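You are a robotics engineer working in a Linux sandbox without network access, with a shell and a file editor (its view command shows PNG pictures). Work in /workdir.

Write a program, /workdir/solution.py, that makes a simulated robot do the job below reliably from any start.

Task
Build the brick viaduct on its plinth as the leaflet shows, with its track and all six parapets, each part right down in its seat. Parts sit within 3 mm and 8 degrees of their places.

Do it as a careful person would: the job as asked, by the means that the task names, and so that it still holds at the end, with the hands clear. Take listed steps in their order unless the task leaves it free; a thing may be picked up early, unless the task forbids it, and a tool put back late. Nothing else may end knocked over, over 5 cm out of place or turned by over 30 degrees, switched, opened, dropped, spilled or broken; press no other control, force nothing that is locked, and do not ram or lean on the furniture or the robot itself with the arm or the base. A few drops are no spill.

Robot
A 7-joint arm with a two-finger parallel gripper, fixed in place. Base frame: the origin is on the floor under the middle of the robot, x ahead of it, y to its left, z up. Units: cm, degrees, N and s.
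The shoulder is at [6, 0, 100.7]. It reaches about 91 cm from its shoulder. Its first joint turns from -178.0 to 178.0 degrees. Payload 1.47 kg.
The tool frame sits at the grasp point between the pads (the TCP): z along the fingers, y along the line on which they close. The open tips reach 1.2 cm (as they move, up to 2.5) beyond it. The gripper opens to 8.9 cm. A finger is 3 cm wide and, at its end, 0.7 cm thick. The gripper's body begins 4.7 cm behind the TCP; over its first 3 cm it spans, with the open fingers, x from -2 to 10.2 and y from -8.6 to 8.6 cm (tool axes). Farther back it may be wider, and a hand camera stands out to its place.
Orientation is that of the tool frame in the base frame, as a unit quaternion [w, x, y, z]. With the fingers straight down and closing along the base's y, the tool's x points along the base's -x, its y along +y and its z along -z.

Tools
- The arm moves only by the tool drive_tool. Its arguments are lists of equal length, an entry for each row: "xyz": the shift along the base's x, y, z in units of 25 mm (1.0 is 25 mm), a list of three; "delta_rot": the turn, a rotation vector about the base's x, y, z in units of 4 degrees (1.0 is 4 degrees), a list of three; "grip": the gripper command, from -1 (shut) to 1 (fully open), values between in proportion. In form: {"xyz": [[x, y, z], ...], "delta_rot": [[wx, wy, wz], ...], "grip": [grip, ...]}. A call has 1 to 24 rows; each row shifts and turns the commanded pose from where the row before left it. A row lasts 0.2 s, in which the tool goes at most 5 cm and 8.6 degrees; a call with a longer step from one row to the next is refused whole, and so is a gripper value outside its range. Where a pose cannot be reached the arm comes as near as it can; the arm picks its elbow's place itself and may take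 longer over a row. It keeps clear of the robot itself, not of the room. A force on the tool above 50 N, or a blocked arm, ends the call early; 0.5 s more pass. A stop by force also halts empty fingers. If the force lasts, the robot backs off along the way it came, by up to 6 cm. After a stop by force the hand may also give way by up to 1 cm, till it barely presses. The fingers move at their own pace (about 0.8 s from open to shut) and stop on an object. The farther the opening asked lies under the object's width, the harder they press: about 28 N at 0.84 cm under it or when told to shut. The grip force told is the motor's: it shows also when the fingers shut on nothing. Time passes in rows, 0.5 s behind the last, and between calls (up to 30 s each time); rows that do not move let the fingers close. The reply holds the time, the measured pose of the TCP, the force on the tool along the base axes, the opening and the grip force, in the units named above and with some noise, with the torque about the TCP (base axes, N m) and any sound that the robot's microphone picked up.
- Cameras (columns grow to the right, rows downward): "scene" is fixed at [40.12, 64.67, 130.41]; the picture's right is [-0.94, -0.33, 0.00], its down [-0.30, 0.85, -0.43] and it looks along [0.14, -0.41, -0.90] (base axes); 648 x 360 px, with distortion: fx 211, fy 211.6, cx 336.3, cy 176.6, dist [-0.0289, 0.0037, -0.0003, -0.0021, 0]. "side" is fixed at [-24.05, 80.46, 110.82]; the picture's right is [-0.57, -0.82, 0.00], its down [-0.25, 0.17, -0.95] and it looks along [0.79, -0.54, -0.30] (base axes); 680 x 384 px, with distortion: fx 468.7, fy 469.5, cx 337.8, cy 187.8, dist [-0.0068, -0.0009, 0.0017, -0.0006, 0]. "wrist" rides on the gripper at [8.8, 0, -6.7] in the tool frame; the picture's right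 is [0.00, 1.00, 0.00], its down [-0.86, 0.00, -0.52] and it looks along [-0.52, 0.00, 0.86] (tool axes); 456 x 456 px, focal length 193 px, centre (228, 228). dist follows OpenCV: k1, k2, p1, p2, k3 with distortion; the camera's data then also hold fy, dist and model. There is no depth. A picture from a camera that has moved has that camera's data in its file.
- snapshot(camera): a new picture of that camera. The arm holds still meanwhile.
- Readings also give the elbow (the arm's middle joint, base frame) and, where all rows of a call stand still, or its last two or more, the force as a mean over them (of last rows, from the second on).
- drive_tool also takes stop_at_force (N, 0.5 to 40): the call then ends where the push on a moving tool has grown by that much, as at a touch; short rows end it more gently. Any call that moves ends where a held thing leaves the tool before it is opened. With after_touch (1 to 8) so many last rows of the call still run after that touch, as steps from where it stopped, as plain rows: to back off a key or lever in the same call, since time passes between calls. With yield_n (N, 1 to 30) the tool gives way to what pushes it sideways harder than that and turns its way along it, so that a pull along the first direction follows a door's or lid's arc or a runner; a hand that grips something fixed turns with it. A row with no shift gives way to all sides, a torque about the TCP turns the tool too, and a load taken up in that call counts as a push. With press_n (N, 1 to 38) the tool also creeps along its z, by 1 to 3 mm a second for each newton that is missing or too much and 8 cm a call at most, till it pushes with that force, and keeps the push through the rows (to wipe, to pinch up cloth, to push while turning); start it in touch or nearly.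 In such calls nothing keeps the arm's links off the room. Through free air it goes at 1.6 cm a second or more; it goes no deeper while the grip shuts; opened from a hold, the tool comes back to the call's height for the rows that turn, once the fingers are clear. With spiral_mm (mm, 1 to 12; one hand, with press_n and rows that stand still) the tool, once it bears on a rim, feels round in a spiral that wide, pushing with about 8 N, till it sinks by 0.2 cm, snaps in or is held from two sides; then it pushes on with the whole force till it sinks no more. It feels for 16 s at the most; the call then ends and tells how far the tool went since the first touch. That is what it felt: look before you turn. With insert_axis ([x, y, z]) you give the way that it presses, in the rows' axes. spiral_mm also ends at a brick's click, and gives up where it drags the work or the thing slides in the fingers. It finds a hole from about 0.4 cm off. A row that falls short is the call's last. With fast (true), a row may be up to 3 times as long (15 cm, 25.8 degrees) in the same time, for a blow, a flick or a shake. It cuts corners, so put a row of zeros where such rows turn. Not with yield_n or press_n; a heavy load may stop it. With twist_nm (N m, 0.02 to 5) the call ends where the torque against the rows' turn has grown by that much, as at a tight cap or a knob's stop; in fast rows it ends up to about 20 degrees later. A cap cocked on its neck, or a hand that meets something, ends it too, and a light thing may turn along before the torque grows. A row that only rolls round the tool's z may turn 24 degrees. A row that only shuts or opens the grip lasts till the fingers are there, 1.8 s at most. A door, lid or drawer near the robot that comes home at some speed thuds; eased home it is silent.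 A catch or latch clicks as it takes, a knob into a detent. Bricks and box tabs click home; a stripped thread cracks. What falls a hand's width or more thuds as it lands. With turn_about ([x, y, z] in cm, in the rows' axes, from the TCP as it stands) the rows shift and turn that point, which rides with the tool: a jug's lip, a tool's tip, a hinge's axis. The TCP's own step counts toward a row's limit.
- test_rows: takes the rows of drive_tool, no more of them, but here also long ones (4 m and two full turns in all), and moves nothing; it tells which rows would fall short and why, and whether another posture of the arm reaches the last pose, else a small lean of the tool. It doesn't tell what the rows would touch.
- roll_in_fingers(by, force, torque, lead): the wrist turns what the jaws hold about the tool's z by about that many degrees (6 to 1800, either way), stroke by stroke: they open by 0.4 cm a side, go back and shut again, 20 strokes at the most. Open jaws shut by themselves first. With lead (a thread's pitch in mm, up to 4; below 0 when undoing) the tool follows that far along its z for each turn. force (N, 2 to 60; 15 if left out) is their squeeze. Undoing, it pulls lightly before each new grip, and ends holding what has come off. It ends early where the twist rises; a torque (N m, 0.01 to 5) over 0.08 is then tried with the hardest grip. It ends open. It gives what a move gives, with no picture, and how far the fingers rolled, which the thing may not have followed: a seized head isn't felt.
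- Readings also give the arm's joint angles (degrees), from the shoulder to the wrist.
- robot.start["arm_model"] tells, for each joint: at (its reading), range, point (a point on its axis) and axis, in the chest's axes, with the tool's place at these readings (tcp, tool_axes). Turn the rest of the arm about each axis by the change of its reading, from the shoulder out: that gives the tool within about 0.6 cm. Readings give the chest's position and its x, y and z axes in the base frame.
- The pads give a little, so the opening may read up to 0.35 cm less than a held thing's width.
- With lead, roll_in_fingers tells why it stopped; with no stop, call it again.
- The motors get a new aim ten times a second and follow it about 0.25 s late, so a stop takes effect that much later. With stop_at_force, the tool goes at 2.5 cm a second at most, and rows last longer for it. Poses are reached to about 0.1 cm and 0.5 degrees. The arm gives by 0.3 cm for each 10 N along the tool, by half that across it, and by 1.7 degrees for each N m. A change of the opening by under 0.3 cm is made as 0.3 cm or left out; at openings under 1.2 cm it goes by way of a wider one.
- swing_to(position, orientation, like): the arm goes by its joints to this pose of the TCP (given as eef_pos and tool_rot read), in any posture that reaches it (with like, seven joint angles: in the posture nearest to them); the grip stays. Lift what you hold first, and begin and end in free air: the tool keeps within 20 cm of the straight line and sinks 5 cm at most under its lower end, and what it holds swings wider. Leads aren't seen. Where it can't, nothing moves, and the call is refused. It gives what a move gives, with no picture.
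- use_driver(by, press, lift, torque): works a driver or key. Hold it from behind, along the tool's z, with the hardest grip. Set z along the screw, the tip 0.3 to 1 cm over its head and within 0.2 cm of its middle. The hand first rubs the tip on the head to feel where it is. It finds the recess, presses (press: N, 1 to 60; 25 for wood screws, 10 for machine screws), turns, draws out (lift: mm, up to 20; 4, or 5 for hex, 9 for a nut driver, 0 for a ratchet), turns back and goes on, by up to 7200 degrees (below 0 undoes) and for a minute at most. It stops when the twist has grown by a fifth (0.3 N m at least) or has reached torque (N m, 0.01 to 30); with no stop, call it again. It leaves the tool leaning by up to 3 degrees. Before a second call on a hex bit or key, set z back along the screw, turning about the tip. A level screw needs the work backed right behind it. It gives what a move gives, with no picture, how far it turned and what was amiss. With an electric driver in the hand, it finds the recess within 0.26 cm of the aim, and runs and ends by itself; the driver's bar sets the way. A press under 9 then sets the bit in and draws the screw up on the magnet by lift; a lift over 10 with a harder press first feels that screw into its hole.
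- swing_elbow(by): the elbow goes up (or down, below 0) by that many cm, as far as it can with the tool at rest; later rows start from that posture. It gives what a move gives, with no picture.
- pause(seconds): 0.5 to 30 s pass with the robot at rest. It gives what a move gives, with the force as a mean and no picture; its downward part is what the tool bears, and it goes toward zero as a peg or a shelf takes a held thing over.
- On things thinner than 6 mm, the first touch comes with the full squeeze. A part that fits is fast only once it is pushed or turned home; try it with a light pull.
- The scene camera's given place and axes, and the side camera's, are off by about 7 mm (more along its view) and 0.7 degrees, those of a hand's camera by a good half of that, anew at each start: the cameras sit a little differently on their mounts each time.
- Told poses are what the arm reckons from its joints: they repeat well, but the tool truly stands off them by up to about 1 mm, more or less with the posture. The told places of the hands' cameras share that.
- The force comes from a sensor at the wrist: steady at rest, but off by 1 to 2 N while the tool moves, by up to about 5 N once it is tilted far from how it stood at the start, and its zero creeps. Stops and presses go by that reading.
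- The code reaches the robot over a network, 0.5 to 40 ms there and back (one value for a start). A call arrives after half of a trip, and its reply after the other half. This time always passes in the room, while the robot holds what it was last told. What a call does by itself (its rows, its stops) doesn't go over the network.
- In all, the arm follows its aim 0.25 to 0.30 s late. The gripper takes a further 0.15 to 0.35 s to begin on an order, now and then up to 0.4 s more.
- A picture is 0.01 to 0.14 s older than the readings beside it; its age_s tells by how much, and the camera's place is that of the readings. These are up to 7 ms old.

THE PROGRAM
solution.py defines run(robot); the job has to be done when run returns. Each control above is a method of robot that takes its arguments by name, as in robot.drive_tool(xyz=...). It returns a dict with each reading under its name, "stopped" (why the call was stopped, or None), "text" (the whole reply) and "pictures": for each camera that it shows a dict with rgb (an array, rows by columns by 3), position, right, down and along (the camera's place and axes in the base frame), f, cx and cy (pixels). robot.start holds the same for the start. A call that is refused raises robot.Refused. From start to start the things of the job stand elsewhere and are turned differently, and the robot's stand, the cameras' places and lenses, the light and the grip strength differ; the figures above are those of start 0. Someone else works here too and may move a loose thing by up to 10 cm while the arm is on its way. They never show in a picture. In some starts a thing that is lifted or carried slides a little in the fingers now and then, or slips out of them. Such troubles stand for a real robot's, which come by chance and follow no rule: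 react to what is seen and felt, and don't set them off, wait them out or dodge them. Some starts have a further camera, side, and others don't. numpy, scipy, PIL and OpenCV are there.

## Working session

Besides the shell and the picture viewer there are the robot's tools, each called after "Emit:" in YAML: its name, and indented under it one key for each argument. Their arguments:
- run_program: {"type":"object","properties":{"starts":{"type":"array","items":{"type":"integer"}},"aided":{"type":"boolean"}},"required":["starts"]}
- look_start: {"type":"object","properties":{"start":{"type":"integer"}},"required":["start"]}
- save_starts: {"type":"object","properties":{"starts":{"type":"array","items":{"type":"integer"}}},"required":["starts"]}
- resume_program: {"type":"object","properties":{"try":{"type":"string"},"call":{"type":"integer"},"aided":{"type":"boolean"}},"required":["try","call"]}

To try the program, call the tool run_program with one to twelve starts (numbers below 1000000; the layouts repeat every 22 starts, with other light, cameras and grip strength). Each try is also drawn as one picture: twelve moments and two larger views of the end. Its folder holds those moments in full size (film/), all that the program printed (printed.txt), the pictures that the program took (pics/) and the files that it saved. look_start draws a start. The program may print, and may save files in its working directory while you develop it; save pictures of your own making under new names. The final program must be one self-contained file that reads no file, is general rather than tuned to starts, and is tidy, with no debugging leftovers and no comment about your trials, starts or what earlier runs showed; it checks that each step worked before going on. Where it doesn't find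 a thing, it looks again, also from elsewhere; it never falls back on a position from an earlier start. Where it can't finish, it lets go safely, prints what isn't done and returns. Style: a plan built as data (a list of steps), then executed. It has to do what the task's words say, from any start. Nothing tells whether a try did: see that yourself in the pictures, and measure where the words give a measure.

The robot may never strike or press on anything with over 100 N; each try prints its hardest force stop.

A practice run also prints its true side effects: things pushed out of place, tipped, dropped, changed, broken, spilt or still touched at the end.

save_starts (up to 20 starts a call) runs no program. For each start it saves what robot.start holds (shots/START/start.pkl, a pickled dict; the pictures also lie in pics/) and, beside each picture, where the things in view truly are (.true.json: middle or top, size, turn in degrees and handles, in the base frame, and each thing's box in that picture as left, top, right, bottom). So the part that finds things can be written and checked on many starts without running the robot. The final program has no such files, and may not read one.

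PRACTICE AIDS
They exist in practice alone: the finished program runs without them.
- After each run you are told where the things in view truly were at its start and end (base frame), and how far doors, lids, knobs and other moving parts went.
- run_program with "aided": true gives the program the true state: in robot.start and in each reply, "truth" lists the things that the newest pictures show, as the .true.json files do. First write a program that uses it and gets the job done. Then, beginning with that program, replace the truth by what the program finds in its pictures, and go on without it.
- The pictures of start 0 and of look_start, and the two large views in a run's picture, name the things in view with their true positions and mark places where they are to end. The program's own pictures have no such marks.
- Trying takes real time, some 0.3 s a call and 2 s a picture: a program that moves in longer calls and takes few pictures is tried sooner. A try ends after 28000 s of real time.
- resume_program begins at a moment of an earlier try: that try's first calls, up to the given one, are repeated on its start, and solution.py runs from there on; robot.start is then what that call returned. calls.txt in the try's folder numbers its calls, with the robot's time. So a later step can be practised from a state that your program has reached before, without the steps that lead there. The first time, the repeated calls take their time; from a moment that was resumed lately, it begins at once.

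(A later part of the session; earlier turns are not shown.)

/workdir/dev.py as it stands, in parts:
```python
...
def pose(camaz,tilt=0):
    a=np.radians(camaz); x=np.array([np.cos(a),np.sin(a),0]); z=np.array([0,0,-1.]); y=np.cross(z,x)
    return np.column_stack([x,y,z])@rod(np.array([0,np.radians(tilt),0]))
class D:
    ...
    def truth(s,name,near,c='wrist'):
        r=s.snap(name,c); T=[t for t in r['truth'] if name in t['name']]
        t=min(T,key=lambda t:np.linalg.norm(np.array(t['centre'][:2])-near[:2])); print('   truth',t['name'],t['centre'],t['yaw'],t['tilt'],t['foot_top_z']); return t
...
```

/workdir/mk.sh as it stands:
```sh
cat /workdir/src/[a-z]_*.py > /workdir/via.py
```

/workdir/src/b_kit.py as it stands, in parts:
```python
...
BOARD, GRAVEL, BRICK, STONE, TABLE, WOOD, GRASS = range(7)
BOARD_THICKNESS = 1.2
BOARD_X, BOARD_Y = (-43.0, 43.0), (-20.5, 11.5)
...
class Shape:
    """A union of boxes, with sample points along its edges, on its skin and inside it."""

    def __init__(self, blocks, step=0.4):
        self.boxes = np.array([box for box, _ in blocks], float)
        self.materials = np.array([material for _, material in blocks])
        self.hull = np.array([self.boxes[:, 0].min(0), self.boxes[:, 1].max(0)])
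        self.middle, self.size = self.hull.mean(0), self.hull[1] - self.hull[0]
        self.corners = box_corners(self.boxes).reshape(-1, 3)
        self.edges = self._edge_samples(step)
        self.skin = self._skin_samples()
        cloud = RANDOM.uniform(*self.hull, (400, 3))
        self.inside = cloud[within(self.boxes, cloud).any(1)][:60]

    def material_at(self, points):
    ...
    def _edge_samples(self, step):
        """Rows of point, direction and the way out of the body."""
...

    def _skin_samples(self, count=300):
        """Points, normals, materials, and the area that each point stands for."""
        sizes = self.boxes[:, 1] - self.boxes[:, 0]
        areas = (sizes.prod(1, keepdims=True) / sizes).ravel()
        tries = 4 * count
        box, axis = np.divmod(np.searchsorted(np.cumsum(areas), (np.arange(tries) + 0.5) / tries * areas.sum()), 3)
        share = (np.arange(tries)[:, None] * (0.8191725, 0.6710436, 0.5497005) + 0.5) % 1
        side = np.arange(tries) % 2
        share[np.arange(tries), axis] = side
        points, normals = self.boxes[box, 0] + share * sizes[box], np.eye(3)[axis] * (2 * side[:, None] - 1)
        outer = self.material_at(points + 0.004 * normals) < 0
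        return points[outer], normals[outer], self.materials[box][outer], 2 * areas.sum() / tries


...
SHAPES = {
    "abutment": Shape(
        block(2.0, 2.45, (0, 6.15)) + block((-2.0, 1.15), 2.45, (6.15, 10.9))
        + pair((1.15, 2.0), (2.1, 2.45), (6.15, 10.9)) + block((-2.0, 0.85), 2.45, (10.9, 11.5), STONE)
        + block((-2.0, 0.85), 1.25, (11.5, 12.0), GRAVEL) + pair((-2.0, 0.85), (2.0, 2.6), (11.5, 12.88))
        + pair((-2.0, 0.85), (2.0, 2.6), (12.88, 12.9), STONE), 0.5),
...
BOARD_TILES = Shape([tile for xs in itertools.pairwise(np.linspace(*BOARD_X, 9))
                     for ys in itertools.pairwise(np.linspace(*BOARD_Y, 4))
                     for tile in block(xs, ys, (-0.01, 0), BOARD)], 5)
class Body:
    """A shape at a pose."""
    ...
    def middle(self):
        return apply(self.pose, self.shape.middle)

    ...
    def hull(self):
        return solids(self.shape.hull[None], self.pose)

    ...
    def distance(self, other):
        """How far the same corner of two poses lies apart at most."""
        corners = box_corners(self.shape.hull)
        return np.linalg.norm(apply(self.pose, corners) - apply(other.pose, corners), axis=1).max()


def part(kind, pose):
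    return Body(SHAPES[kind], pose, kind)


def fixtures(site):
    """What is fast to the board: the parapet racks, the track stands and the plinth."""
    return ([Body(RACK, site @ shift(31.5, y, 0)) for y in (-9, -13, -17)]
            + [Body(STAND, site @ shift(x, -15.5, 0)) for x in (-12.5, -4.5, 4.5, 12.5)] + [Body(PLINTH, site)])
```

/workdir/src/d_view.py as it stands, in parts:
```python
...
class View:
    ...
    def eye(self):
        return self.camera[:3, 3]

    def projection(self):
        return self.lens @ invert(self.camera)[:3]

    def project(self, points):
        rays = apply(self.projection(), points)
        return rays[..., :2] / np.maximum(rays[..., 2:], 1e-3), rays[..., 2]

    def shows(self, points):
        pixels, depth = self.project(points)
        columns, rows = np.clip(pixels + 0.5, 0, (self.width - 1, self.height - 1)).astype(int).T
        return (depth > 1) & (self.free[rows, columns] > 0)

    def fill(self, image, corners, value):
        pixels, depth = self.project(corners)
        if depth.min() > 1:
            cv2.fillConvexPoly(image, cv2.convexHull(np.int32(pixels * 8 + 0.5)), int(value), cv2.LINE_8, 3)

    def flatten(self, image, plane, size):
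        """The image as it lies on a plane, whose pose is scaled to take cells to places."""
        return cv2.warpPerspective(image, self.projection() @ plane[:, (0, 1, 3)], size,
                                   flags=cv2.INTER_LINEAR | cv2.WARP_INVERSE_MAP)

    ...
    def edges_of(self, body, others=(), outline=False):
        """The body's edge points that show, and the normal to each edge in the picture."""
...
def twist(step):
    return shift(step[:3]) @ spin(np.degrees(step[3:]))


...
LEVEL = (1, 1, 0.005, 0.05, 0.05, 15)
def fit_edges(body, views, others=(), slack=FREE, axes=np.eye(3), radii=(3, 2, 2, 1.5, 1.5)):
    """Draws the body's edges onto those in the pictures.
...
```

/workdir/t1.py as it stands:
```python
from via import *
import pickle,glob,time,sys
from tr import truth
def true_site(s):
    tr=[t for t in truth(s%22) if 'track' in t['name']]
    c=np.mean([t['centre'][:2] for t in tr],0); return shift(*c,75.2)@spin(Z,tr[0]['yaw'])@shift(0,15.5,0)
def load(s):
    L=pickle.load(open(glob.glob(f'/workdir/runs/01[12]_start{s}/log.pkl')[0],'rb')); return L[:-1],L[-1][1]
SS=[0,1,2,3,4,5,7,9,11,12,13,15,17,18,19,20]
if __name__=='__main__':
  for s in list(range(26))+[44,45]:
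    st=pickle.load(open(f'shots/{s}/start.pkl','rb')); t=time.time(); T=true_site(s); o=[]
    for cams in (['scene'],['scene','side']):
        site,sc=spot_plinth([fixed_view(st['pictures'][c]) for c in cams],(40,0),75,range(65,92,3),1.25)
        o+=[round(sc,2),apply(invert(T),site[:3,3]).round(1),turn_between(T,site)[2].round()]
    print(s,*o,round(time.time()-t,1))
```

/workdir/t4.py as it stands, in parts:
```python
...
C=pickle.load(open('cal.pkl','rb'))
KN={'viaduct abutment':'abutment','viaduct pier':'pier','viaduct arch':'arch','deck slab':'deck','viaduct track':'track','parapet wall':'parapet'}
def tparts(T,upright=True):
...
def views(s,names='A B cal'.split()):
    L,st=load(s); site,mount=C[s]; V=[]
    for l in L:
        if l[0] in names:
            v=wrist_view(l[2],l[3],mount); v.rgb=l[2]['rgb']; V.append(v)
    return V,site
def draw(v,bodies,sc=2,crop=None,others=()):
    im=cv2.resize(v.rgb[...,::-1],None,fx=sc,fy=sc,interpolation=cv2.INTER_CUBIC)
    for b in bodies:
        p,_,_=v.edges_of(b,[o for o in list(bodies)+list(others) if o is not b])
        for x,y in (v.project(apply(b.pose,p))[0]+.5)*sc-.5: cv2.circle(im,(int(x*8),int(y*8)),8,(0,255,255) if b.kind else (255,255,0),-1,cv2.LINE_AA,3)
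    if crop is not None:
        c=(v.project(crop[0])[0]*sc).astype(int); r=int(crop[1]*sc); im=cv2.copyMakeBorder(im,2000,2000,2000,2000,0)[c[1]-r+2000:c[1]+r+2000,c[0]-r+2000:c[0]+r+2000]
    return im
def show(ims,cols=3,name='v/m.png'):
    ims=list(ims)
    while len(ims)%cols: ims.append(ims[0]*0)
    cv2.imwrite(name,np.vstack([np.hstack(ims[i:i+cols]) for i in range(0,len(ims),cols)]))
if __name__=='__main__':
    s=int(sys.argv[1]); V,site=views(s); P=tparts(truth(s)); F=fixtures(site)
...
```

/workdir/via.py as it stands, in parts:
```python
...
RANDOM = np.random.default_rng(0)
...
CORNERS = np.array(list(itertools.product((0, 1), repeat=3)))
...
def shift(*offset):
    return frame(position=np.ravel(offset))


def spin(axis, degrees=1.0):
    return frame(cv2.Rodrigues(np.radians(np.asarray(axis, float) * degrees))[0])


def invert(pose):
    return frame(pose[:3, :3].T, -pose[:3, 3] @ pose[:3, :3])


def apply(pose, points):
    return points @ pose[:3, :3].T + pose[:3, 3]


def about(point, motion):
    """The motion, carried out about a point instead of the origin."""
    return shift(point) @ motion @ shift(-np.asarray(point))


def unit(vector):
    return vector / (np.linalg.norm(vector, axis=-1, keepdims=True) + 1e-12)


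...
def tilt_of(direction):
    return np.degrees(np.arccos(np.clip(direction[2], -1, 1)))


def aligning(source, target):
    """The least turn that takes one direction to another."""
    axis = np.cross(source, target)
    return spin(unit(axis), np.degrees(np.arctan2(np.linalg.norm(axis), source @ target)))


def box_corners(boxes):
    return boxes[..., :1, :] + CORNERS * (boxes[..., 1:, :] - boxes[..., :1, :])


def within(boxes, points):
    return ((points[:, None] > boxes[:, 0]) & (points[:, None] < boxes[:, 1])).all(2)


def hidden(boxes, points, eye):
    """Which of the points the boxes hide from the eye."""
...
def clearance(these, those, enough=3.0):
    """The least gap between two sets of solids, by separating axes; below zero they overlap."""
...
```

```bash
cd /workdir; cat > src/e_find.py <<'E'
# ------------------------------------------------------------------------------- finding parts

AREA = np.array([(-62.0, -24.0), (62.0, 18.0)])
HUES = np.array([0, 0.25 + 0.255j, 0.48 + 0.36j, 0.28 + 0.42j, 0, 0.38 + 0.56j, 0.03 + 1j])
FACES = [np.eye(4), spin(X, 90), spin(Y, 90)]


def palette_of(site, views):
    """The chroma of each material in this light, from that of the board, the lawn and the table."""
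    def median(xs, ys, z):
        points = apply(site, np.array(list(itertools.product(xs, ys, [z])), float))
        seen = np.concatenate([view.at(view.chroma, points[view.shows(points)]) for view in views])
        return np.median(seen.real) + 1j * np.median(seen.imag)

    board = median(range(-17, 18, 2), (-11, -9, -7, 7, 9), 0)
    palette = board + HUES * abs(median(range(-17, 18, 2), (-4, 4), 2.2) - board)
    palette[TABLE] = median((-49, -47, -45, 45, 47, 49), range(-22, 12, 2), -BOARD_THICKNESS)
    return palette


def level_under(site, body):
    """The height, in the site, of the board or the table under a body's middle."""
    x, y, _ = apply(invert(site), body.middle)
    return 0.0 if BOARD_X[0] < x < BOARD_X[1] and BOARD_Y[0] < y < BOARD_Y[1] else -BOARD_THICKNESS


def levelled(body, height):
    """The body set flat on its lowest face at that height."""
    axes = body.pose[:3, :3]
    up = np.abs(axes[2]).argmax()
    body = body.at(about(body.middle, aligning(axes[:, up] * np.sign(axes[2, up]), Z)) @ body.pose)
    return body.at(shift(0, 0, height - body.bottom) @ body.pose)


def turned_over(body):
    """The poses that fill the same room as the body's but differ from it."""
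    axes = (X, Y, Z) if body.kind == "abutment" else (X,)
    return [body.at(body.pose @ about(body.shape.middle, spin(axis, 180))) for axis in axes]


class Evidence:
    """Tells for each pixel how much better a part's material fits it than what is known to be there."""

    def __init__(self, views, site, palette, fixed):
        self.views, self.site, self.palette, self.known = views, site, palette, list(fixed)
        self.gains = [self._gain_of(view) for view in views]

    def _paint(self, view):
        paint = np.full(view.free.shape, 255, np.uint8)
        for x, material in itertools.product(range(-64, 64, 4), [TABLE]):
            for y in range(-24, 24, 8):
                view.fill(paint, apply(self.site, CORNERS * (4, 8, 0) + (x, y, -BOARD_THICKNESS)), material)
        boxes = [(apply(body.pose, corners), material) for body in [Body(BOARD_TILES, self.site)] + self.known
                 for corners, material in zip(box_corners(body.shape.boxes), body.shape.materials)]
        for corners, material in sorted(boxes, key=lambda box: box[0][:, 2].max()):
            view.fill(paint, corners, material)
        return paint

    def _gain_of(self, view):
        redder = np.maximum(view.chroma.real - self.palette[BRICK].real - 0.03, 0)
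        chroma = (view.chroma - redder * (1 + 0.16j)).astype(np.complex64)
        spread = 0.035 + 1.5 / view.tone[..., 1] ** 2

        def misfit(colour):
            return 1 - np.exp(-0.5 * (np.abs(chroma - colour) / spread) ** 2)

        paint = self._paint(view)
        colours = self.palette.astype(np.complex64)
        first, second = (colours[np.minimum(change(paint, np.ones((3, 3))), GRASS)] for change in (cv2.erode, cv2.dilate))
        blend = np.clip(((chroma - first) * np.conj(second - first)).real / (np.abs(second - first) ** 2 + 1e-6), 0, 1)
        behind = np.minimum(misfit(first + blend * (second - first)), 0.6) * (paint <= GRASS)
        gain = np.zeros((STONE + 1, *paint.shape), np.float32)
        for material in (GRAVEL, BRICK, STONE):
            gain[material] = (behind - misfit(colours[material])) * view.trust * view.free
        gain[BOARD] = view.free
        return gain

    def explain(self, body):
        """Takes the pixels of a body that has been found out of the evidence."""
        self.known.append(body)
        for view, gain in zip(self.views, self.gains):
            covered = np.zeros_like(view.free)
            for corners in box_corners(body.shape.boxes):
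                view.fill(covered, apply(body.pose, corners), 1)
            gain[:, cv2.dilate(covered, np.ones((3, 3))) > 0] = 0

    def weigh(self, body, poses=None):
        """For poses near the body's: the colour evidence, the area seen and the edge evidence."""
        poses = body.pose[None] if poses is None else poses
        points, normals, materials, area = body.shape.skin
        colour, seen, lines = np.zeros((3, len(poses)))
        for view, gain in zip(self.views, self.gains):
            if not view.shows(apply(body.pose, box_corners(body.shape.hull))).any():
                continue
            to_eye = np.einsum("nji,nj->ni", poses[:, :3, :3], view.eye - poses[:, :3, 3]) - body.shape.middle
            facing = area * np.maximum(unit(to_eye) @ normals.T, 0)
            rows, columns = view.pixels_under(poses, points)
            colour += (gain[materials, rows, columns] * facing).sum(1)
            seen += (gain[BOARD, rows, columns] * facing).sum(1)
            edge, across, _ = view.edges_of(body)
            rows, columns = view.pixels_under(poses, edge)
            lines += ((view.grain[rows, columns] * gain[BOARD, rows, columns]) @ (across @ (1, -1j)) ** 2).real
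        return colour, seen, lines * body.shape.step

    def score(self, body, poses=None):
        colour, _, lines = self.weigh(body, poses)
        return colour + 0.15 * lines

    def seeds(self, kind, area, count, cell=0.4):
        """Rough poses where the pictures agree on something of the part's colour and size."""
        shape = SHAPES[kind]
        size = tuple(np.int32((area[1] - area[0]) / cell))
        heights = np.arange(-0.9, shape.size.max() + 1, 0.6)
        images = [np.dstack([gain[np.unique(shape.materials)].max(0), gain[BOARD]]) for gain in self.gains]
        volume = np.array([sum(view.flatten(image, self.site @ shift(*area[0], z) @ np.diag([cell, cell, 1, 1]), size)
                               for view, image in zip(self.views, images)) for z in heights])
        volume = volume[..., 0] / (volume[..., 1] + 1)
        across = np.arange(-18, 19) * cell
        found = []
        for face in FACES:
            length, width, height = np.abs(face[:3, :3]) @ shape.size
            if height > 4 * min(length, width) and kind != "pier":
                continue
            for level in (-BOARD_THICKNESS, 0.0, 0.7):
                slab = volume[(heights > level) & (heights < level + max(height, 0.7))].mean(0)
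                matches = np.array([cv2.filter2D(slab, -1, np.float32(
                    (np.abs(across * np.cos(yaw) + across[:, None] * np.sin(yaw)) < length / 2)
                    & (np.abs(across[:, None] * np.cos(yaw) - across * np.sin(yaw)) < width / 2)))
                    for yaw in np.radians(range(0, 180, 10))]) * cell ** 2 / (length * width)
                best = matches.max(0)
                for row, column in zip(*np.nonzero((best > 0.02) & (best == cv2.dilate(best, np.ones((7, 7)))))):
                    place = shift(*(area[0] + cell * np.array([column, row])), level + height / 2)
                    turn = spin(Z, 10 * matches[:, row, column].argmax()) @ face
                    found.append((best[row, column], part(kind, self.site @ place @ turn @ shift(-shape.middle))))
        found = [body for _, body in sorted(found, key=lambda item: -item[0])[:8 * count]]
        return sorted(found, key=lambda body: -self.score(body)[0])[:count]

    def search(self, body, reach=0.7, rounds=8):
        """Climbs from a rough pose to the best one near it, by drawing ever closer samples."""
        lever = np.linalg.norm(body.shape.size * (1 - np.eye(3)), axis=1) / 2
        spread = np.diag(np.r_[np.ones(3), 1 / lever] * reach) ** 2
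        for _ in range(rounds):
            steps = RANDOM.multivariate_normal(np.zeros(6), spread, 120)
            steps[0] = 0
            motions = np.tile(np.eye(4), (len(steps), 1, 1))
            motions[:, :3, :3], motions[:, :3, 3] = Rotation.from_rotvec(steps[:, 3:]).as_matrix(), steps[:, :3]
            best = steps[np.argsort(-self.score(body, body.pose @ about(body.shape.middle, motions)))[:12]]
            body = body.at(body.pose @ about(body.shape.middle, twist(best.mean(0))))
            spread = 0.3 * spread + 0.7 * np.cov(best.T) + 0.3 * np.outer(best.mean(0), best.mean(0))
        return body

    def settle(self, body):
        """Fits the edges, either way up, and sets the body flat if it all but lies so."""
        fits = [fit_edges(way, self.views, self.known, radii=(2, 1.5, 1.5))[0] for way in [body] + turned_over(body)]
        body = max(fits, key=self.score)
        for level in (0, -BOARD_THICKNESS):
            flat = levelled(body, self.site[2, 3] + level)
            if flat.distance(body) < 0.3:
                return fit_edges(flat, self.views, self.known, LEVEL, radii=(2, 1.5))[0]
        return body

    def quality(self, body):
        """How well the colours and the edges bear a body out, each from 0 to 1, and the area seen."""
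        colour, seen, _ = self.weigh(body)
        support = fit_edges(body, self.views, self.known, (0.01,) * 6, radii=(2,))[1]
        return colour[0] / (0.6 * seen[0] + 1e-6), support, seen[0]

    def find(self, missing, area, hints=()):
        """Looks for parts of the missing kinds, and takes the best-supported first."""
        missing, found = list(missing), []
        while missing:
            before = len(found)
            rough = [seed for kind in set(missing) for seed in self.seeds(kind, area, missing.count(kind) + 3)]
            rough = [self.search(body) for body in rough] + [body for body in hints if body.kind in missing]
            while rough and missing:
                body = self.settle(rough.pop(int(np.argmax([self.score(body)[0] for body in rough]))))
                colour, support, _ = self.quality(body)
                if DEBUG: DEBUG(self, body)
                if colour > 0.15 and support > 0.45:
                    self.explain(body)
                    found.append(body)
                    missing.remove(body.kind)
                    rough = [other for other in rough if other.kind in missing
                             and clearance(other.hull(), body.hull()) > -0.5]
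            if len(found) == before:
                break
        return found

DEBUG=None
E
python - <<'E'
import re
p='/workdir/src/d_view.py'; s=open(p).read()
s=s.replace('''    def shows(self, points):
        pixels, depth = self.project(points)
        columns, rows = np.clip(pixels + 0.5, 0, (self.width - 1, self.height - 1)).astype(int).T
        return (depth > 1) & (self.free[rows, columns] > 0)
''','''    def pixels_under(self, poses, points):
        """Rows and columns of the points at each of the poses; what is out of view lands on the rim."""
        matrices = (self.projection() @ poses).astype(np.float32)
        rays = matrices[:, :, :3] @ points.T.astype(np.float32) + matrices[:, :, 3:]
        pixels = rays[:, :2] / np.maximum(rays[:, 2:], 1e-3) + 0.5
        return pixels[:, 1].clip(0, self.height - 1).astype(int), pixels[:, 0].clip(0, self.width - 1).astype(int)

    def at(self, image, points):
        return image[self.pixels_under(np.eye(4)[None], points)][0]

    def shows(self, points):
        return self.at(self.free, points) > 0
''')
open(p,'w').write(s)
p='/workdir/src/b_kit.py'; s=open(p).read()
s=s.replace("self.edges = self._edge_samples(step)","self.step, self.edges = step, self._edge_samples(step)")
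s=s.replace('''        cloud = RANDOM.uniform(*self.hull, (400, 3))
        self.inside = cloud[within(self.boxes, cloud).any(1)][:60]
''','')
s=s.replace("def _skin_samples(self, count=300):","def _skin_samples(self, tries=600):").replace("        tries = 4 * count\n","").replace("on its skin and inside it","and on its skin").replace("edges, and","edges and")
open(p,'w').write(s)
E
sh mk.sh; cat > t7.py <<'E'
from t4 import *
import via
def cmp(b,T,site):
    c=[t for t in T if KN.get(t['name'])==b.kind]; t=min(c,key=lambda t:np.linalg.norm(t['centre']-b.middle))
    l=invert(site)@b.pose; yaw=np.degrees(np.arctan2(b.pose[1,0],b.pose[0,0])); per=360 if b.kind=='abutment' else 180
    return '%s(%.0f,%.0f,%.1f) t%d'%(b.kind[:3],*apply(invert(site),b.middle),tilt_of(b.pose[:3,2])),np.linalg.norm(t['centre']-b.middle),(yaw-t['yaw']+per/2)%per-per/2,tilt_of(b.pose[:3,2])-t['tilt']
if __name__=='__main__':
  ims=[]
  for s in (map(int,sys.argv[1].split(',')) if sys.argv[1]!='all' else SS):
    V,site=views(s); pal=palette_of(site,V); T=truth(s)
    for z in sys.argv[2]:
        miss,area={'A':(['abutment']*2+['pier']*2+['deck']*3,[(-62,-24),(-15,18)]),'B':(['arch']*3+['parapet']*6,[(15,-24),(62,18)])}[z]
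        V,_=views(s,[z]); t0=time.time(); E=Evidence(V,site,pal,fixtures(site)); Q={}
        def dbg(E,b):
            Q[id(b)]=E.quality(b),b
            if len(sys.argv)>3: print('   ',cmp(b,T,site)[0],np.round(Q[id(b)][0],2),E.score(b).round())
        via.DEBUG=dbg
        F=E.find(miss,np.array(area,float),[part('parapet',site@shift(x,y,.3)) for x in(25.6,37.4) for y in(-9,-13,-17)])
        print(s,z,len(V),'views',round(time.time()-t0,1),'s; found',len(F),'of',len(miss),end=': ')
        for b in F:
            n,d,y,t=cmp(b,T,site); q=Q[id(b)][0]
            print(n if d>.3 or abs(y)>4 or abs(t)>5 else n[:3],('!%.1f y%d t%d'%(d,y,t) if d>.3 or abs(y)>4 or abs(t)>5 else ''),'%.2f/%.2f'%q[:2],end=' | ')
        print()
        c=apply(site,np.array([36*(1 if z=='B' else -1),-5,2])); v=max(V,key=lambda v:v.shows(c+RANDOM.uniform(-14,14,(200,3))*(1,1,0)).sum())
        ims.append(draw(v,F,2,(c,112)))
  show(ims,4)
E
python t7.py 1,5 AB v
```

```text
    dec(-42,-12,0.0) t17 [  0.64   0.5  266.55] [148.]
    dec(-31,-14,0.2) t4 [  0.63   0.62 195.25] [116.]
    abu(-26,6,6.5) t0 [  0.31   0.71 214.61] [82.]
    pie(-50,-5,1.2) t90 [  0.4    0.62 211.53] [76.]
    abu(-41,6,6.5) t5 [2.000e-01 5.200e-01 2.647e+02] [67.]
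    pie(-38,-2,5.5) t0 [  0.22   0.77 159.48] [55.]
    dec(-21,-19,-0.5) t13 [  0.68   0.51 139.87] [81.]
1 A 7 views 3.1 s; found 7 of 7: dec(-42,-12,0.0) t17 !0.6 y0 t17 0.64/0.50 | dec(-31,-14,0.2) t4 !0.5 y0 t4 0.63/0.62 | abu  0.31/0.71 | pie  0.40/0.62 | abu(-41,6,6.5) t5 !0.6 y179 t5 0.20/0.52 | pie  0.22/0.77 | dec(-21,-19,-0.5) t13 !1.1 y0 t13 0.68/0.51 | 
    arc(32,-2,2.4) t0 [  0.38   0.85 284.25] [115.]
    arc(37,6,2.4) t0 [  0.36   0.86 294.62] [112.]
    arc(26,6,2.4) t0 [  0.38   0.82 229.34] [87.]
    par(45,-3,-0.2) t91 [ 0.4   0.61 95.42] [48.]
    par(39,-11,0.5) t156 [ 0.47  0.44 56.71] [39.]
    par(37,-17,1.2) t0 [-0.34  0.92 37.68] [19.]
    par(26,-9,1.2) t1 [-0.31  0.88 28.08] [14.]
    par(26,-13,1.1) t0 [-0.3   0.85 22.73] [11.]
    par(26,-17,1.1) t1 [-0.33  0.95 18.28] [11.]
    par(38,-13,0.8) t179 [-1.01  0.53 51.53] [7.]
    par(37,-9,1.3) t6 [-0.95  0.59 52.93] [6.]
    par(39,-11,0.6) t54 [ 0.33  0.67 82.19] [45.]
    par(37,-17,1.2) t0 [-0.34  0.92 37.68] [19.]
    par(26,-9,1.2) t1 [-0.31  0.88 28.08] [14.]
    par(26,-13,1.2) t6 [-0.3   0.79 21.97] [12.]
    par(26,-13,1.1) t0 [-0.3   0.85 22.73] [11.]
    par(26,-17,1.1) t1 [-0.33  0.95 18.28] [11.]
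    par(38,-13,0.8) t179 [-1.01  0.53 51.53] [7.]
    par(37,-9,1.3) t6 [-0.94  0.59 50.85] [6.]
    par(37,-17,1.2) t0 [-0.34  0.92 37.68] [19.]
    par(26,-9,1.2) t1 [-0.31  0.88 28.08] [14.]
    par(26,-13,1.2) t7 [-0.3   0.77 21.77] [11.]
    par(26,-13,1.1) t0 [-0.3   0.85 22.73] [11.]
    par(26,-17,1.1) t1 [-0.33  0.95 18.28] [11.]
    par(38,-13,0.8) t179 [-1.01  0.53 51.53] [7.]
    par(37,-9,1.3) t6 [-0.94  0.59 50.85] [6.]
1 B 7 views 4.9 s; found 5 of 9: arc  0.38/0.85 | arc  0.36/0.86 | arc  0.38/0.82 | par(45,-3,-0.2) t91 !9.4 y27 t36 0.40/0.61 | par  0.33/0.67 | 
    dec(-40,-17,0.6) t0 [  0.59   0.48 171.41] [93.]
    dec(-30,-14,-0.3) t20 [  0.7    0.46 144.35] [85.]
    abu(-31,7,6.4) t6 [  0.33   0.42 191.07] [70.]
    abu(-31,7,6.4) t6 [  0.33   0.42 191.15] [70.]
    abu(-23,-5,6.6) t7 [  0.49   0.4  164.96] [65.]
    abu(-23,-5,6.6) t7 [  0.49   0.39 164.56] [64.]
    abu(-23,-5,6.6) t6 [  0.49   0.39 165.37] [65.]
    pie(-35,-3,5.5) t0 [  0.3    0.71 100.33] [43.]
    pie(-37,8,5.4) t0 [1.0000e-01 6.5000e-01 1.4462e+02] [40.]
    pie(-24,-4,5.4) t3 [  0.43   0.43 121.36] [42.]
    pie(-24,-4,5.1) t4 [  0.44   0.43 121.63] [42.]
    abu(-31,7,6.4) t6 [  0.32   0.42 182.44] [66.]
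    abu(-31,7,6.4) t6 [  0.34   0.4  180.44] [68.]
    abu(-23,-5,6.6) t7 [  0.49   0.4  164.58] [65.]
    abu(-23,-5,6.6) t7 [  0.51   0.41 162.89] [65.]
    abu(-23,-5,6.5) t6 [  0.49   0.39 167.05] [65.]
    dec(-22,-14,-0.6) t0 [  0.52   0.57 125.1 ] [60.]
    pie(-24,-4,5.2) t3 [  0.42   0.44 120.23] [41.]
    pie(-37,8,5.4) t0 [1.0000e-01 6.5000e-01 1.4462e+02] [40.]
    pie(-24,-4,5.2) t2 [  0.41   0.46 121.85] [40.]
    abu(-31,7,6.4) t5 [  0.31   0.43 183.27] [65.]
    abu(-31,7,6.4) t6 [  0.33   0.41 181.09] [67.]
    abu(-31,7,6.4) t6 [  0.31   0.43 182.33] [65.]
    abu(-23,-5,6.5) t4 [ 0.37  0.45 38.14] [14.]
    abu(-31,7,6.4) t6 [  0.32   0.42 182.65] [67.]
    abu(-31,7,6.4) t6 [  0.31   0.42 181.41] [65.]
    abu(-31,7,6.4) t6 [  0.32   0.42 181.3 ] [66.]
    abu(-33,8,2.9) t83 [-1.1000e-01  2.6000e-01  3.3064e+02] [-16.]
5 A 6 views 7.0 s; found 6 of 7: dec  0.59/0.48 | dec(-30,-14,-0.3) t20 !0.9 y3 t20 0.70/0.46 | pie  0.30/0.71 | dec(-22,-14,-0.6) t0 !1.3 y0 t0 0.52/0.57 | pie(-24,-4,5.2) t2 !11.1 y-13 t2 0.41/0.46 | abu(-23,-5,6.5) t4 !0.4 y-177 t4 0.37/0.45 | 
    arc(47,-7,1.2) t0 [  0.53   0.76 304.85] [136.]
    arc(32,-2,2.4) t0 [  0.42   0.79 254.54] [109.]
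    arc(26,7,2.4) t0 [  0.4    0.81 212.74] [83.]
    par(37,-9,1.2) t1 [-0.32  0.82 55.19] [26.]
    par(37,-9,1.2) t2 [-0.32  0.82 55.14] [25.]
    par(37,-17,1.2) t0 [-0.32  0.86 41.83] [20.]
    par(26,-9,1.2) t2 [-0.26  0.82 27.54] [12.]
    par(26,-17,1.2) t0 [-0.32  0.9  19.52] [12.]
    par(26,-13,1.1) t0 [-0.3   0.71 24.91] [11.]
    par(38,-13,0.8) t179 [-1.    0.5  48.52] [7.]
    par(37,-9,1.2) t2 [-0.33  0.8  55.22] [26.]
    par(37,-9,1.2) t2 [-0.32  0.82 55.14] [25.]
    par(37,-17,1.2) t0 [-0.32  0.86 41.83] [20.]
    par(26,-9,1.2) t2 [-0.26  0.82 27.54] [12.]
    par(26,-13,1.3) t7 [-0.27  0.65 23.6 ] [12.]
    par(26,-17,1.2) t0 [-0.32  0.9  19.52] [12.]
    par(26,-13,1.1) t0 [-0.3   0.71 24.91] [11.]
    par(38,-13,0.8) t179 [-1.    0.5  48.52] [7.]
5 B 7 views 3.7 s; found 3 of 9: arc  0.53/0.76 | arc  0.42/0.79 | arc  0.40/0.81 | 
```

```bash
cd /workdir; cat > t8.py <<'E'
from t4 import *
s=int(sys.argv[1]); V,site=views(s); pal=palette_of(site,V); print((pal-pal[0]).round(2))
V=[V[int(i)] for i in sys.argv[2].split(',')]; E=Evidence(V,site,pal,fixtures(site))
ims=[]
for v,g in zip(V,E.gains):
    ims+=[v.rgb[...,::-1][:380],np.uint8(np.clip(np.dstack([g[GRAVEL],g[STONE],g[BRICK]])/.6,0,1)*255)[:380]]
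show(ims,4)
E
python t8.py 5 2,8,14,16
```

```text
[0.  +0.j   0.22+0.22j 0.42+0.31j 0.24+0.36j 0.34+0.43j 0.33+0.49j
 0.03+0.87j]
```

View /workdir/v/m.png

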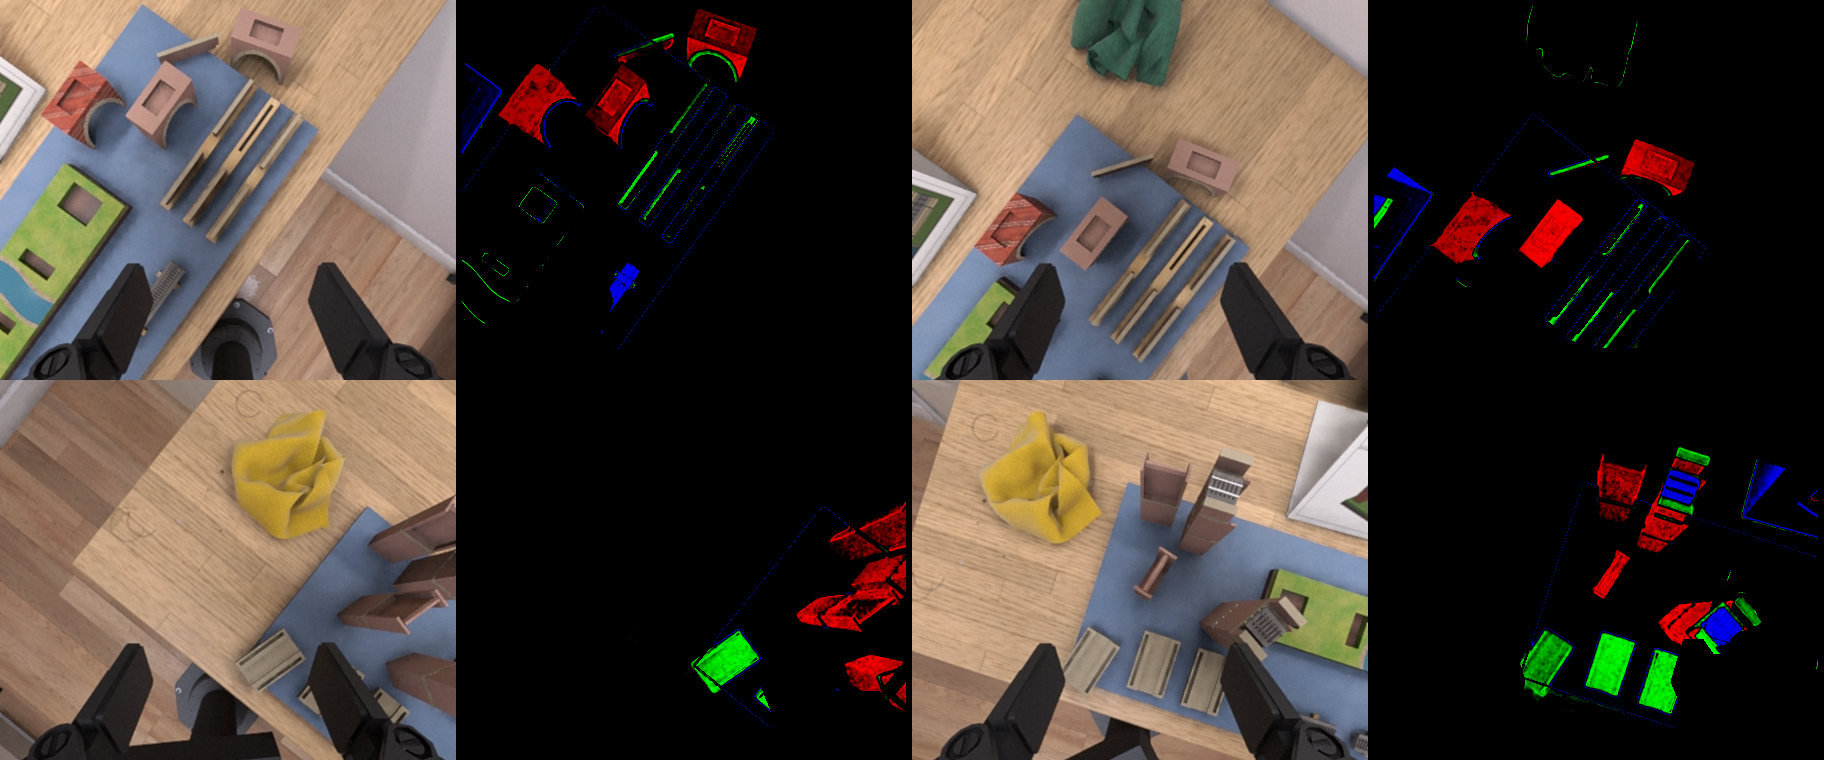

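```bash
cd /workdir; cat > t9.py <<'E'
from t4 import *
for s in SS[:10]:
    V,site=views(s); pal=palette_of(site,V)
    yy,xx=np.mgrid[:456,:456]; r=np.hypot(xx-228,yy-228); o=[]
    for m,th in((BOARD,.15),(TABLE,.12)):
      row=[]
      for a in range(0,300,50):
        c=np.concatenate([v.chroma[(r>a)&(r<a+50)&(v.free>0)&(abs(v.chroma-pal[m])<th)] for v in V])-pal[m]
        row.append('%.0f,%.0f'%(100*np.median(c.real),100*np.median(c.imag)))
      o.append(' '.join(row))
    print(s,' | '.join(o))
E
python t9.py
```

```text
0 1,1 1,0 1,0 0,0 0,0 0,-0 | -0,-1 -1,-2 -1,0 -1,1 -1,1 -1,1
1 1,1 1,0 1,0 0,0 0,0 1,0 | 0,-1 -1,-2 -1,-0 -1,0 -1,0 -1,0
2 1,1 1,1 1,0 0,0 0,0 -0,0 | 0,-1 -0,-2 -0,-0 -0,1 -0,1 -0,1
3 1,1 1,1 1,1 0,0 0,0 -0,-0 | -1,-1 -1,-2 -0,0 0,1 0,1 -0,1
4 1,0 1,0 1,0 0,0 0,0 -0,-0 | -0,-0 -1,-1 -1,0 -1,1 -1,1 -1,1
5 1,0 1,0 1,-0 0,0 0,0 -0,-1 | -0,-1 -1,-2 -0,-0 -0,0 -0,0 -0,1
7 1,0 1,0 1,0 0,0 0,0 0,-0 | -1,-1 -1,-1 -0,0 -0,1 -0,1 -0,1
9 1,1 1,1 1,0 0,0 0,0 -0,0 | -0,-1 -1,-2 -1,0 -1,1 -1,1 -1,1
11 1,0 0,0 0,0 0,0 0,0 -0,-0 | -0,-1 -0,-2 0,0 0,1 0,1 1,1
12 1,1 1,1 1,0 1,1 0,1 0,0 | 0,-1 -0,-2 -0,-0 0,1 1,1 0,1
```

```bash
cd /workdir; python - <<'E'
p='/workdir/src/e_find.py'; s=open(p).read()
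s=s.replace('''        spread = 0.035 + 1.5 / view.tone[..., 1] ** 2

        def misfit(colour):
            return 1 - np.exp(-0.5 * (np.abs(chroma - colour) / spread) ** 2)
''','''        noise = 1.5 / view.tone[..., 1] ** 2

        def likeness(colour, spread):
            return np.exp(-0.5 * (np.abs(chroma - colour) / (spread + noise)) ** 2)
''')
s=s.replace('''        behind = np.minimum(misfit(first + blend * (second - first)), 0.6) * (paint <= GRASS)
''','''        behind = np.where(paint <= GRASS, 0.25 + 1.5 * likeness(first + blend * (second - first), 0.03), 1)
''')
s=s.replace('''            gain[material] = (behind - misfit(colours[material])) * view.trust * view.free
''','''            fit = 0.1 + likeness(colours[material], 0.07 if material == BRICK else 0.05)
            gain[material] = (fit - behind) / (fit + behind) * view.trust * view.free
''')
s=s.replace('''            facing = area * np.maximum(unit(to_eye) @ normals.T, 0)
            rows, columns = view.pixels_under(poses, points)
            colour += (gain[materials, rows, columns] * facing).sum(1)
''','''            front = ~hidden(body.shape.boxes, points + 0.01 * normals, apply(invert(body.pose), view.eye))
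            facing = area * np.maximum(unit(to_eye) @ normals[front].T, 0)
            rows, columns = view.pixels_under(poses, points[front])
            colour += (gain[materials[front], rows, columns] * facing).sum(1)
''')
a=s.index("    def search("); b=s.index("    def quality(")
s=s[:a]+'''    def search(self, body, level, reach=0.6, rounds=6):
        """Climbs from a rough pose to the best one near it, by drawing ever closer samples."""
        lever = np.linalg.norm(body.shape.size * (1 - np.eye(3)), axis=1) / 2
        up = np.abs(body.pose[2, :3]) > 0.9
        spread = np.diag(np.r_[np.ones(3), 1 / lever] * reach * (np.r_[~up, up] if level else 1)) ** 2
        for _ in range(rounds):
            steps = RANDOM.multivariate_normal(np.zeros(6), spread, 60 if level else 150)
            motions = np.tile(np.eye(4), (len(steps), 1, 1))
            motions[:, :3, :3], motions[:, :3, 3] = Rotation.from_rotvec(steps[:, 3:]).as_matrix(), steps[:, :3]
            scores = self.score(body, body.pose @ about(body.shape.middle, motions))
            best = steps[np.argsort(-scores)[:len(steps) // 10]]
            body = body.at(body.pose @ about(body.shape.middle, twist(best.mean(0))))
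            spread = 0.25 * spread + 0.75 * best.T @ best / len(best)
        return body

    def settle(self, body):
        """Fits the edges, either way up, and sets the body flat if it all but lies so."""
        ways = [body] + turned_over(body)
        ways = sorted(ways, key=lambda way: -self.score(way)[0])[:2]
        ways += [self.search(way, level=False, rounds=10) for way in ways]
        body = max((fit_edges(way, self.views, self.known, radii=(2, 1.5, 1.5))[0] for way in ways), key=self.score)
        for level in (0, -BOARD_THICKNESS):
            flat = levelled(body, self.site[2, 3] + level)
            if flat.distance(body) < 0.3:
                return fit_edges(flat, self.views, self.known, LEVEL, radii=(2, 1.5))[0]
        return body

'''+s[b:]
s=s.replace("self.search(body) for body in rough","self.search(body, level=True) for body in rough")
s=s.replace("if colour > 0.15 and support > 0.45:","if colour > -0.1 and support > 0.45:")
open(p,'w').write(s)
E
sh mk.sh; python t7.py 1,5 AB v
```

```text
    dec(-42,-12,0.5) t10 [  0.82   0.54 240.92] [171.]
    dec(-31,-14,0.2) t5 [  0.86   0.62 184.33] [137.]
    abu(-26,6,6.5) t0 [  0.74   0.71 194.15] [128.]
    abu(-41,6,6.5) t0 [  0.71   0.69 230.46] [155.]
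    pie(-50,-5,1.2) t89 [  0.79   0.76 175.75] [111.]
    pie(-38,-2,5.5) t0 [  0.69   0.76 140.98] [93.]
    dec(-22,-19,-0.3) t2 [  0.78   0.58 131.09] [89.]
1 A 7 views 3.9 s; found 7 of 7: dec(-42,-12,0.5) t10 !0.2 y0 t10 0.82/0.54 | dec(-31,-14,0.2) t5 !0.5 y0 t5 0.86/0.62 | abu  0.74/0.71 | abu  0.71/0.69 | pie  0.79/0.76 | pie  0.69/0.76 | dec(-22,-19,-0.3) t2 !0.9 y0 t2 0.78/0.58 | 
    arc(37,6,2.4) t0 [  0.88   0.86 267.65] [189.]
    arc(32,-2,2.4) t0 [  0.85   0.85 258.46] [180.]
    par(45,-3,-0.1) t91 [ 0.75  0.61 94.96] [67.]
    par(39,-11,0.6) t54 [ 0.74  0.68 80.55] [65.]
    par(25,8,1.3) t81 [ 0.87  0.55 85.72] [55.]
    par(37,-17,1.2) t0 [-0.14  0.92 36.65] [24.]
    par(26,-9,1.2) t1 [-0.11  0.88 26.96] [17.]
    par(26,-13,1.6) t1 [-0.14  0.75 21.47] [14.]
    par(26,-17,1.1) t1 [-0.28  0.95 17.81] [12.]
    par(37,-13,0.1) t157 [-0.89  0.68 51.45] [13.]
    par(37,-9,0.1) t172 [-1.    0.78 48.48] [11.]
    par(31,-2,-0.5) t96 [-1.26  0.5   6.02] [-3.]
    arc(26,6,2.4) t0 [  0.75   0.82 116.07] [77.]
    par(37,-17,1.2) t0 [-0.14  0.92 36.65] [24.]
    par(26,-9,1.2) t1 [-0.11  0.88 26.96] [17.]
    par(26,-9,1.2) t1 [-0.12  0.88 26.96] [17.]
    par(26,-13,1.2) t7 [-0.12  0.76 21.06] [13.]
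    par(26,-13,1.6) t1 [-0.15  0.76 21.56] [13.]
    par(26,-17,1.1) t1 [-0.28  0.95 17.81] [12.]
    par(38,-13,0.8) t179 [-0.94  0.53 48.98] [11.]
    par(37,-9,-0.0) t172 [-0.99  0.88 47.51] [11.]
    par(37,-17,1.2) t0 [-0.14  0.92 36.65] [24.]
    par(26,-9,1.2) t1 [-0.11  0.88 26.96] [17.]
    par(26,-9,1.2) t1 [-0.11  0.88 26.93] [16.]
    par(26,-13,1.6) t1 [-0.16  0.77 21.58] [13.]
    par(26,-13,1.5) t1 [-0.11  0.7  21.4 ] [14.]
    par(25,-18,-0.1) t178 [-0.76  0.92 17.21] [15.]
    par(38,-13,0.8) t179 [-0.94  0.53 48.98] [11.]
    par(37,-9,1.3) t6 [-0.93  0.59 49.23] [7.]
1 B 7 views 11.3 s; found 6 of 9: arc  0.88/0.86 | arc  0.85/0.85 | par(45,-3,-0.1) t91 !9.4 y27 t36 0.75/0.61 | par  0.74/0.68 | par(25,8,1.3) t81 !21.0 y0 t81 0.87/0.55 | arc  0.75/0.82 | 
    dec(-40,-17,0.6) t0 [  0.82   0.5  160.84] [112.]
    dec(-30,-14,0.6) t0 [  0.87   0.54 138.38] [103.]
    abu(-30,7,6.5) t0 [  0.75   0.59 181.36] [123.]
    abu(-23,-5,6.5) t0 [  0.77   0.7  168.65] [100.]
    pie(-37,8,5.4) t0 [  0.72   0.69 108.97] [76.]
    pie(-35,-3,5.5) t0 [ 0.69  0.71 83.89] [58.]
    dec(-40,-17,1.0) t21 [0.31 0.39 1.93] [2.]
    dec(-31,-14,0.7) t171 [-1.45  0.39  0.64] [1.]
    dec(-22,-14,-0.6) t0 [ 0.83  0.62 98.25] [70.]
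5 A 6 views 4.1 s; found 7 of 7: dec  0.82/0.50 | dec  0.87/0.54 | abu  0.75/0.59 | abu  0.77/0.70 | pie  0.72/0.69 | pie  0.69/0.71 | dec(-22,-14,-0.6) t0 !1.3 y0 t0 0.83/0.62 | 
    arc(47,-7,1.2) t0 [  0.9    0.76 270.42] [186.]
    arc(32,-2,2.4) t0 [  0.83   0.79 234.36] [162.]
    par(41,1,0.8) t0 [ 0.34  0.8  61.14] [56.]
    par(25,8,1.1) t82 [ 0.9   0.45 77.81] [52.]
    par(25,8,1.2) t80 [ 0.89  0.44 78.18] [52.]
    par(37,-9,1.2) t1 [-0.07  0.82 53.35] [35.]
    par(37,-17,1.2) t4 [-0.07  0.81 39.8 ] [28.]
    par(26,-9,1.2) t2 [-0.04  0.82 26.45] [16.]
    par(26,-13,1.3) t6 [-0.06  0.67 22.77] [17.]
    par(26,-17,1.2) t0 [-0.21  0.9  18.9 ] [13.]
    par(38,-13,0.8) t179 [-0.94  0.5  46.14] [10.]
    par(31,-2,-0.5) t95 [-1.19  0.46  7.47] [-3.]
    arc(26,7,2.4) t0 [  0.82   0.81 187.28] [125.]
    par(26,-17,1.2) t0 [-0.21  0.9  18.9 ] [13.]
    par(38,-13,0.8) t179 [-0.94  0.5  46.14] [10.]
    par(26,-17,-1.1) t158 [-0.91  0.82 25.02] [5.]
    par(25,-9,0.3) t148 [-0.68  0.65  5.25] [2.]
    par(37,-9,0.7) t151 [-0.88  0.78 13.95] [1.]
    par(37,-13,0.2) t146 [-0.98  0.76 55.42] [8.]
    par(25,8,0.6) t140 [-0.96  0.52  0.16] [0.]
    par(25,8,-0.4) t89 [-1.22  0.32  5.13] [-3.]
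    par(26,-17,1.2) t0 [-0.21  0.9  18.9 ] [13.]
    par(25,-17,-0.3) t173 [-0.55  0.85 18.61] [16.]
    par(38,-13,0.8) t179 [-0.94  0.5  46.14] [10.]
    par(26,-13,1.2) t1 [-0.84  0.82  0.38] [0.]
    par(26,-9,1.1) t5 [0.   0.82 0.  ] [0.]
5 B 7 views 10.7 s; found 9 of 9: arc  0.90/0.76 | arc  0.83/0.79 | par  0.34/0.80 | par(37,-9,1.2) t1 !8.0 y0 t1 -0.07/0.82 | par  -0.07/0.81 | par(26,-9,1.2) t2 !4.0 y0 t2 -0.04/0.82 | par(26,-13,1.3) t6 !0.2 y0 t6 -0.06/0.67 | arc  0.82/0.81 | par(26,-9,1.1) t5 !4.1 y0 t5 0.00/0.82 | 
```

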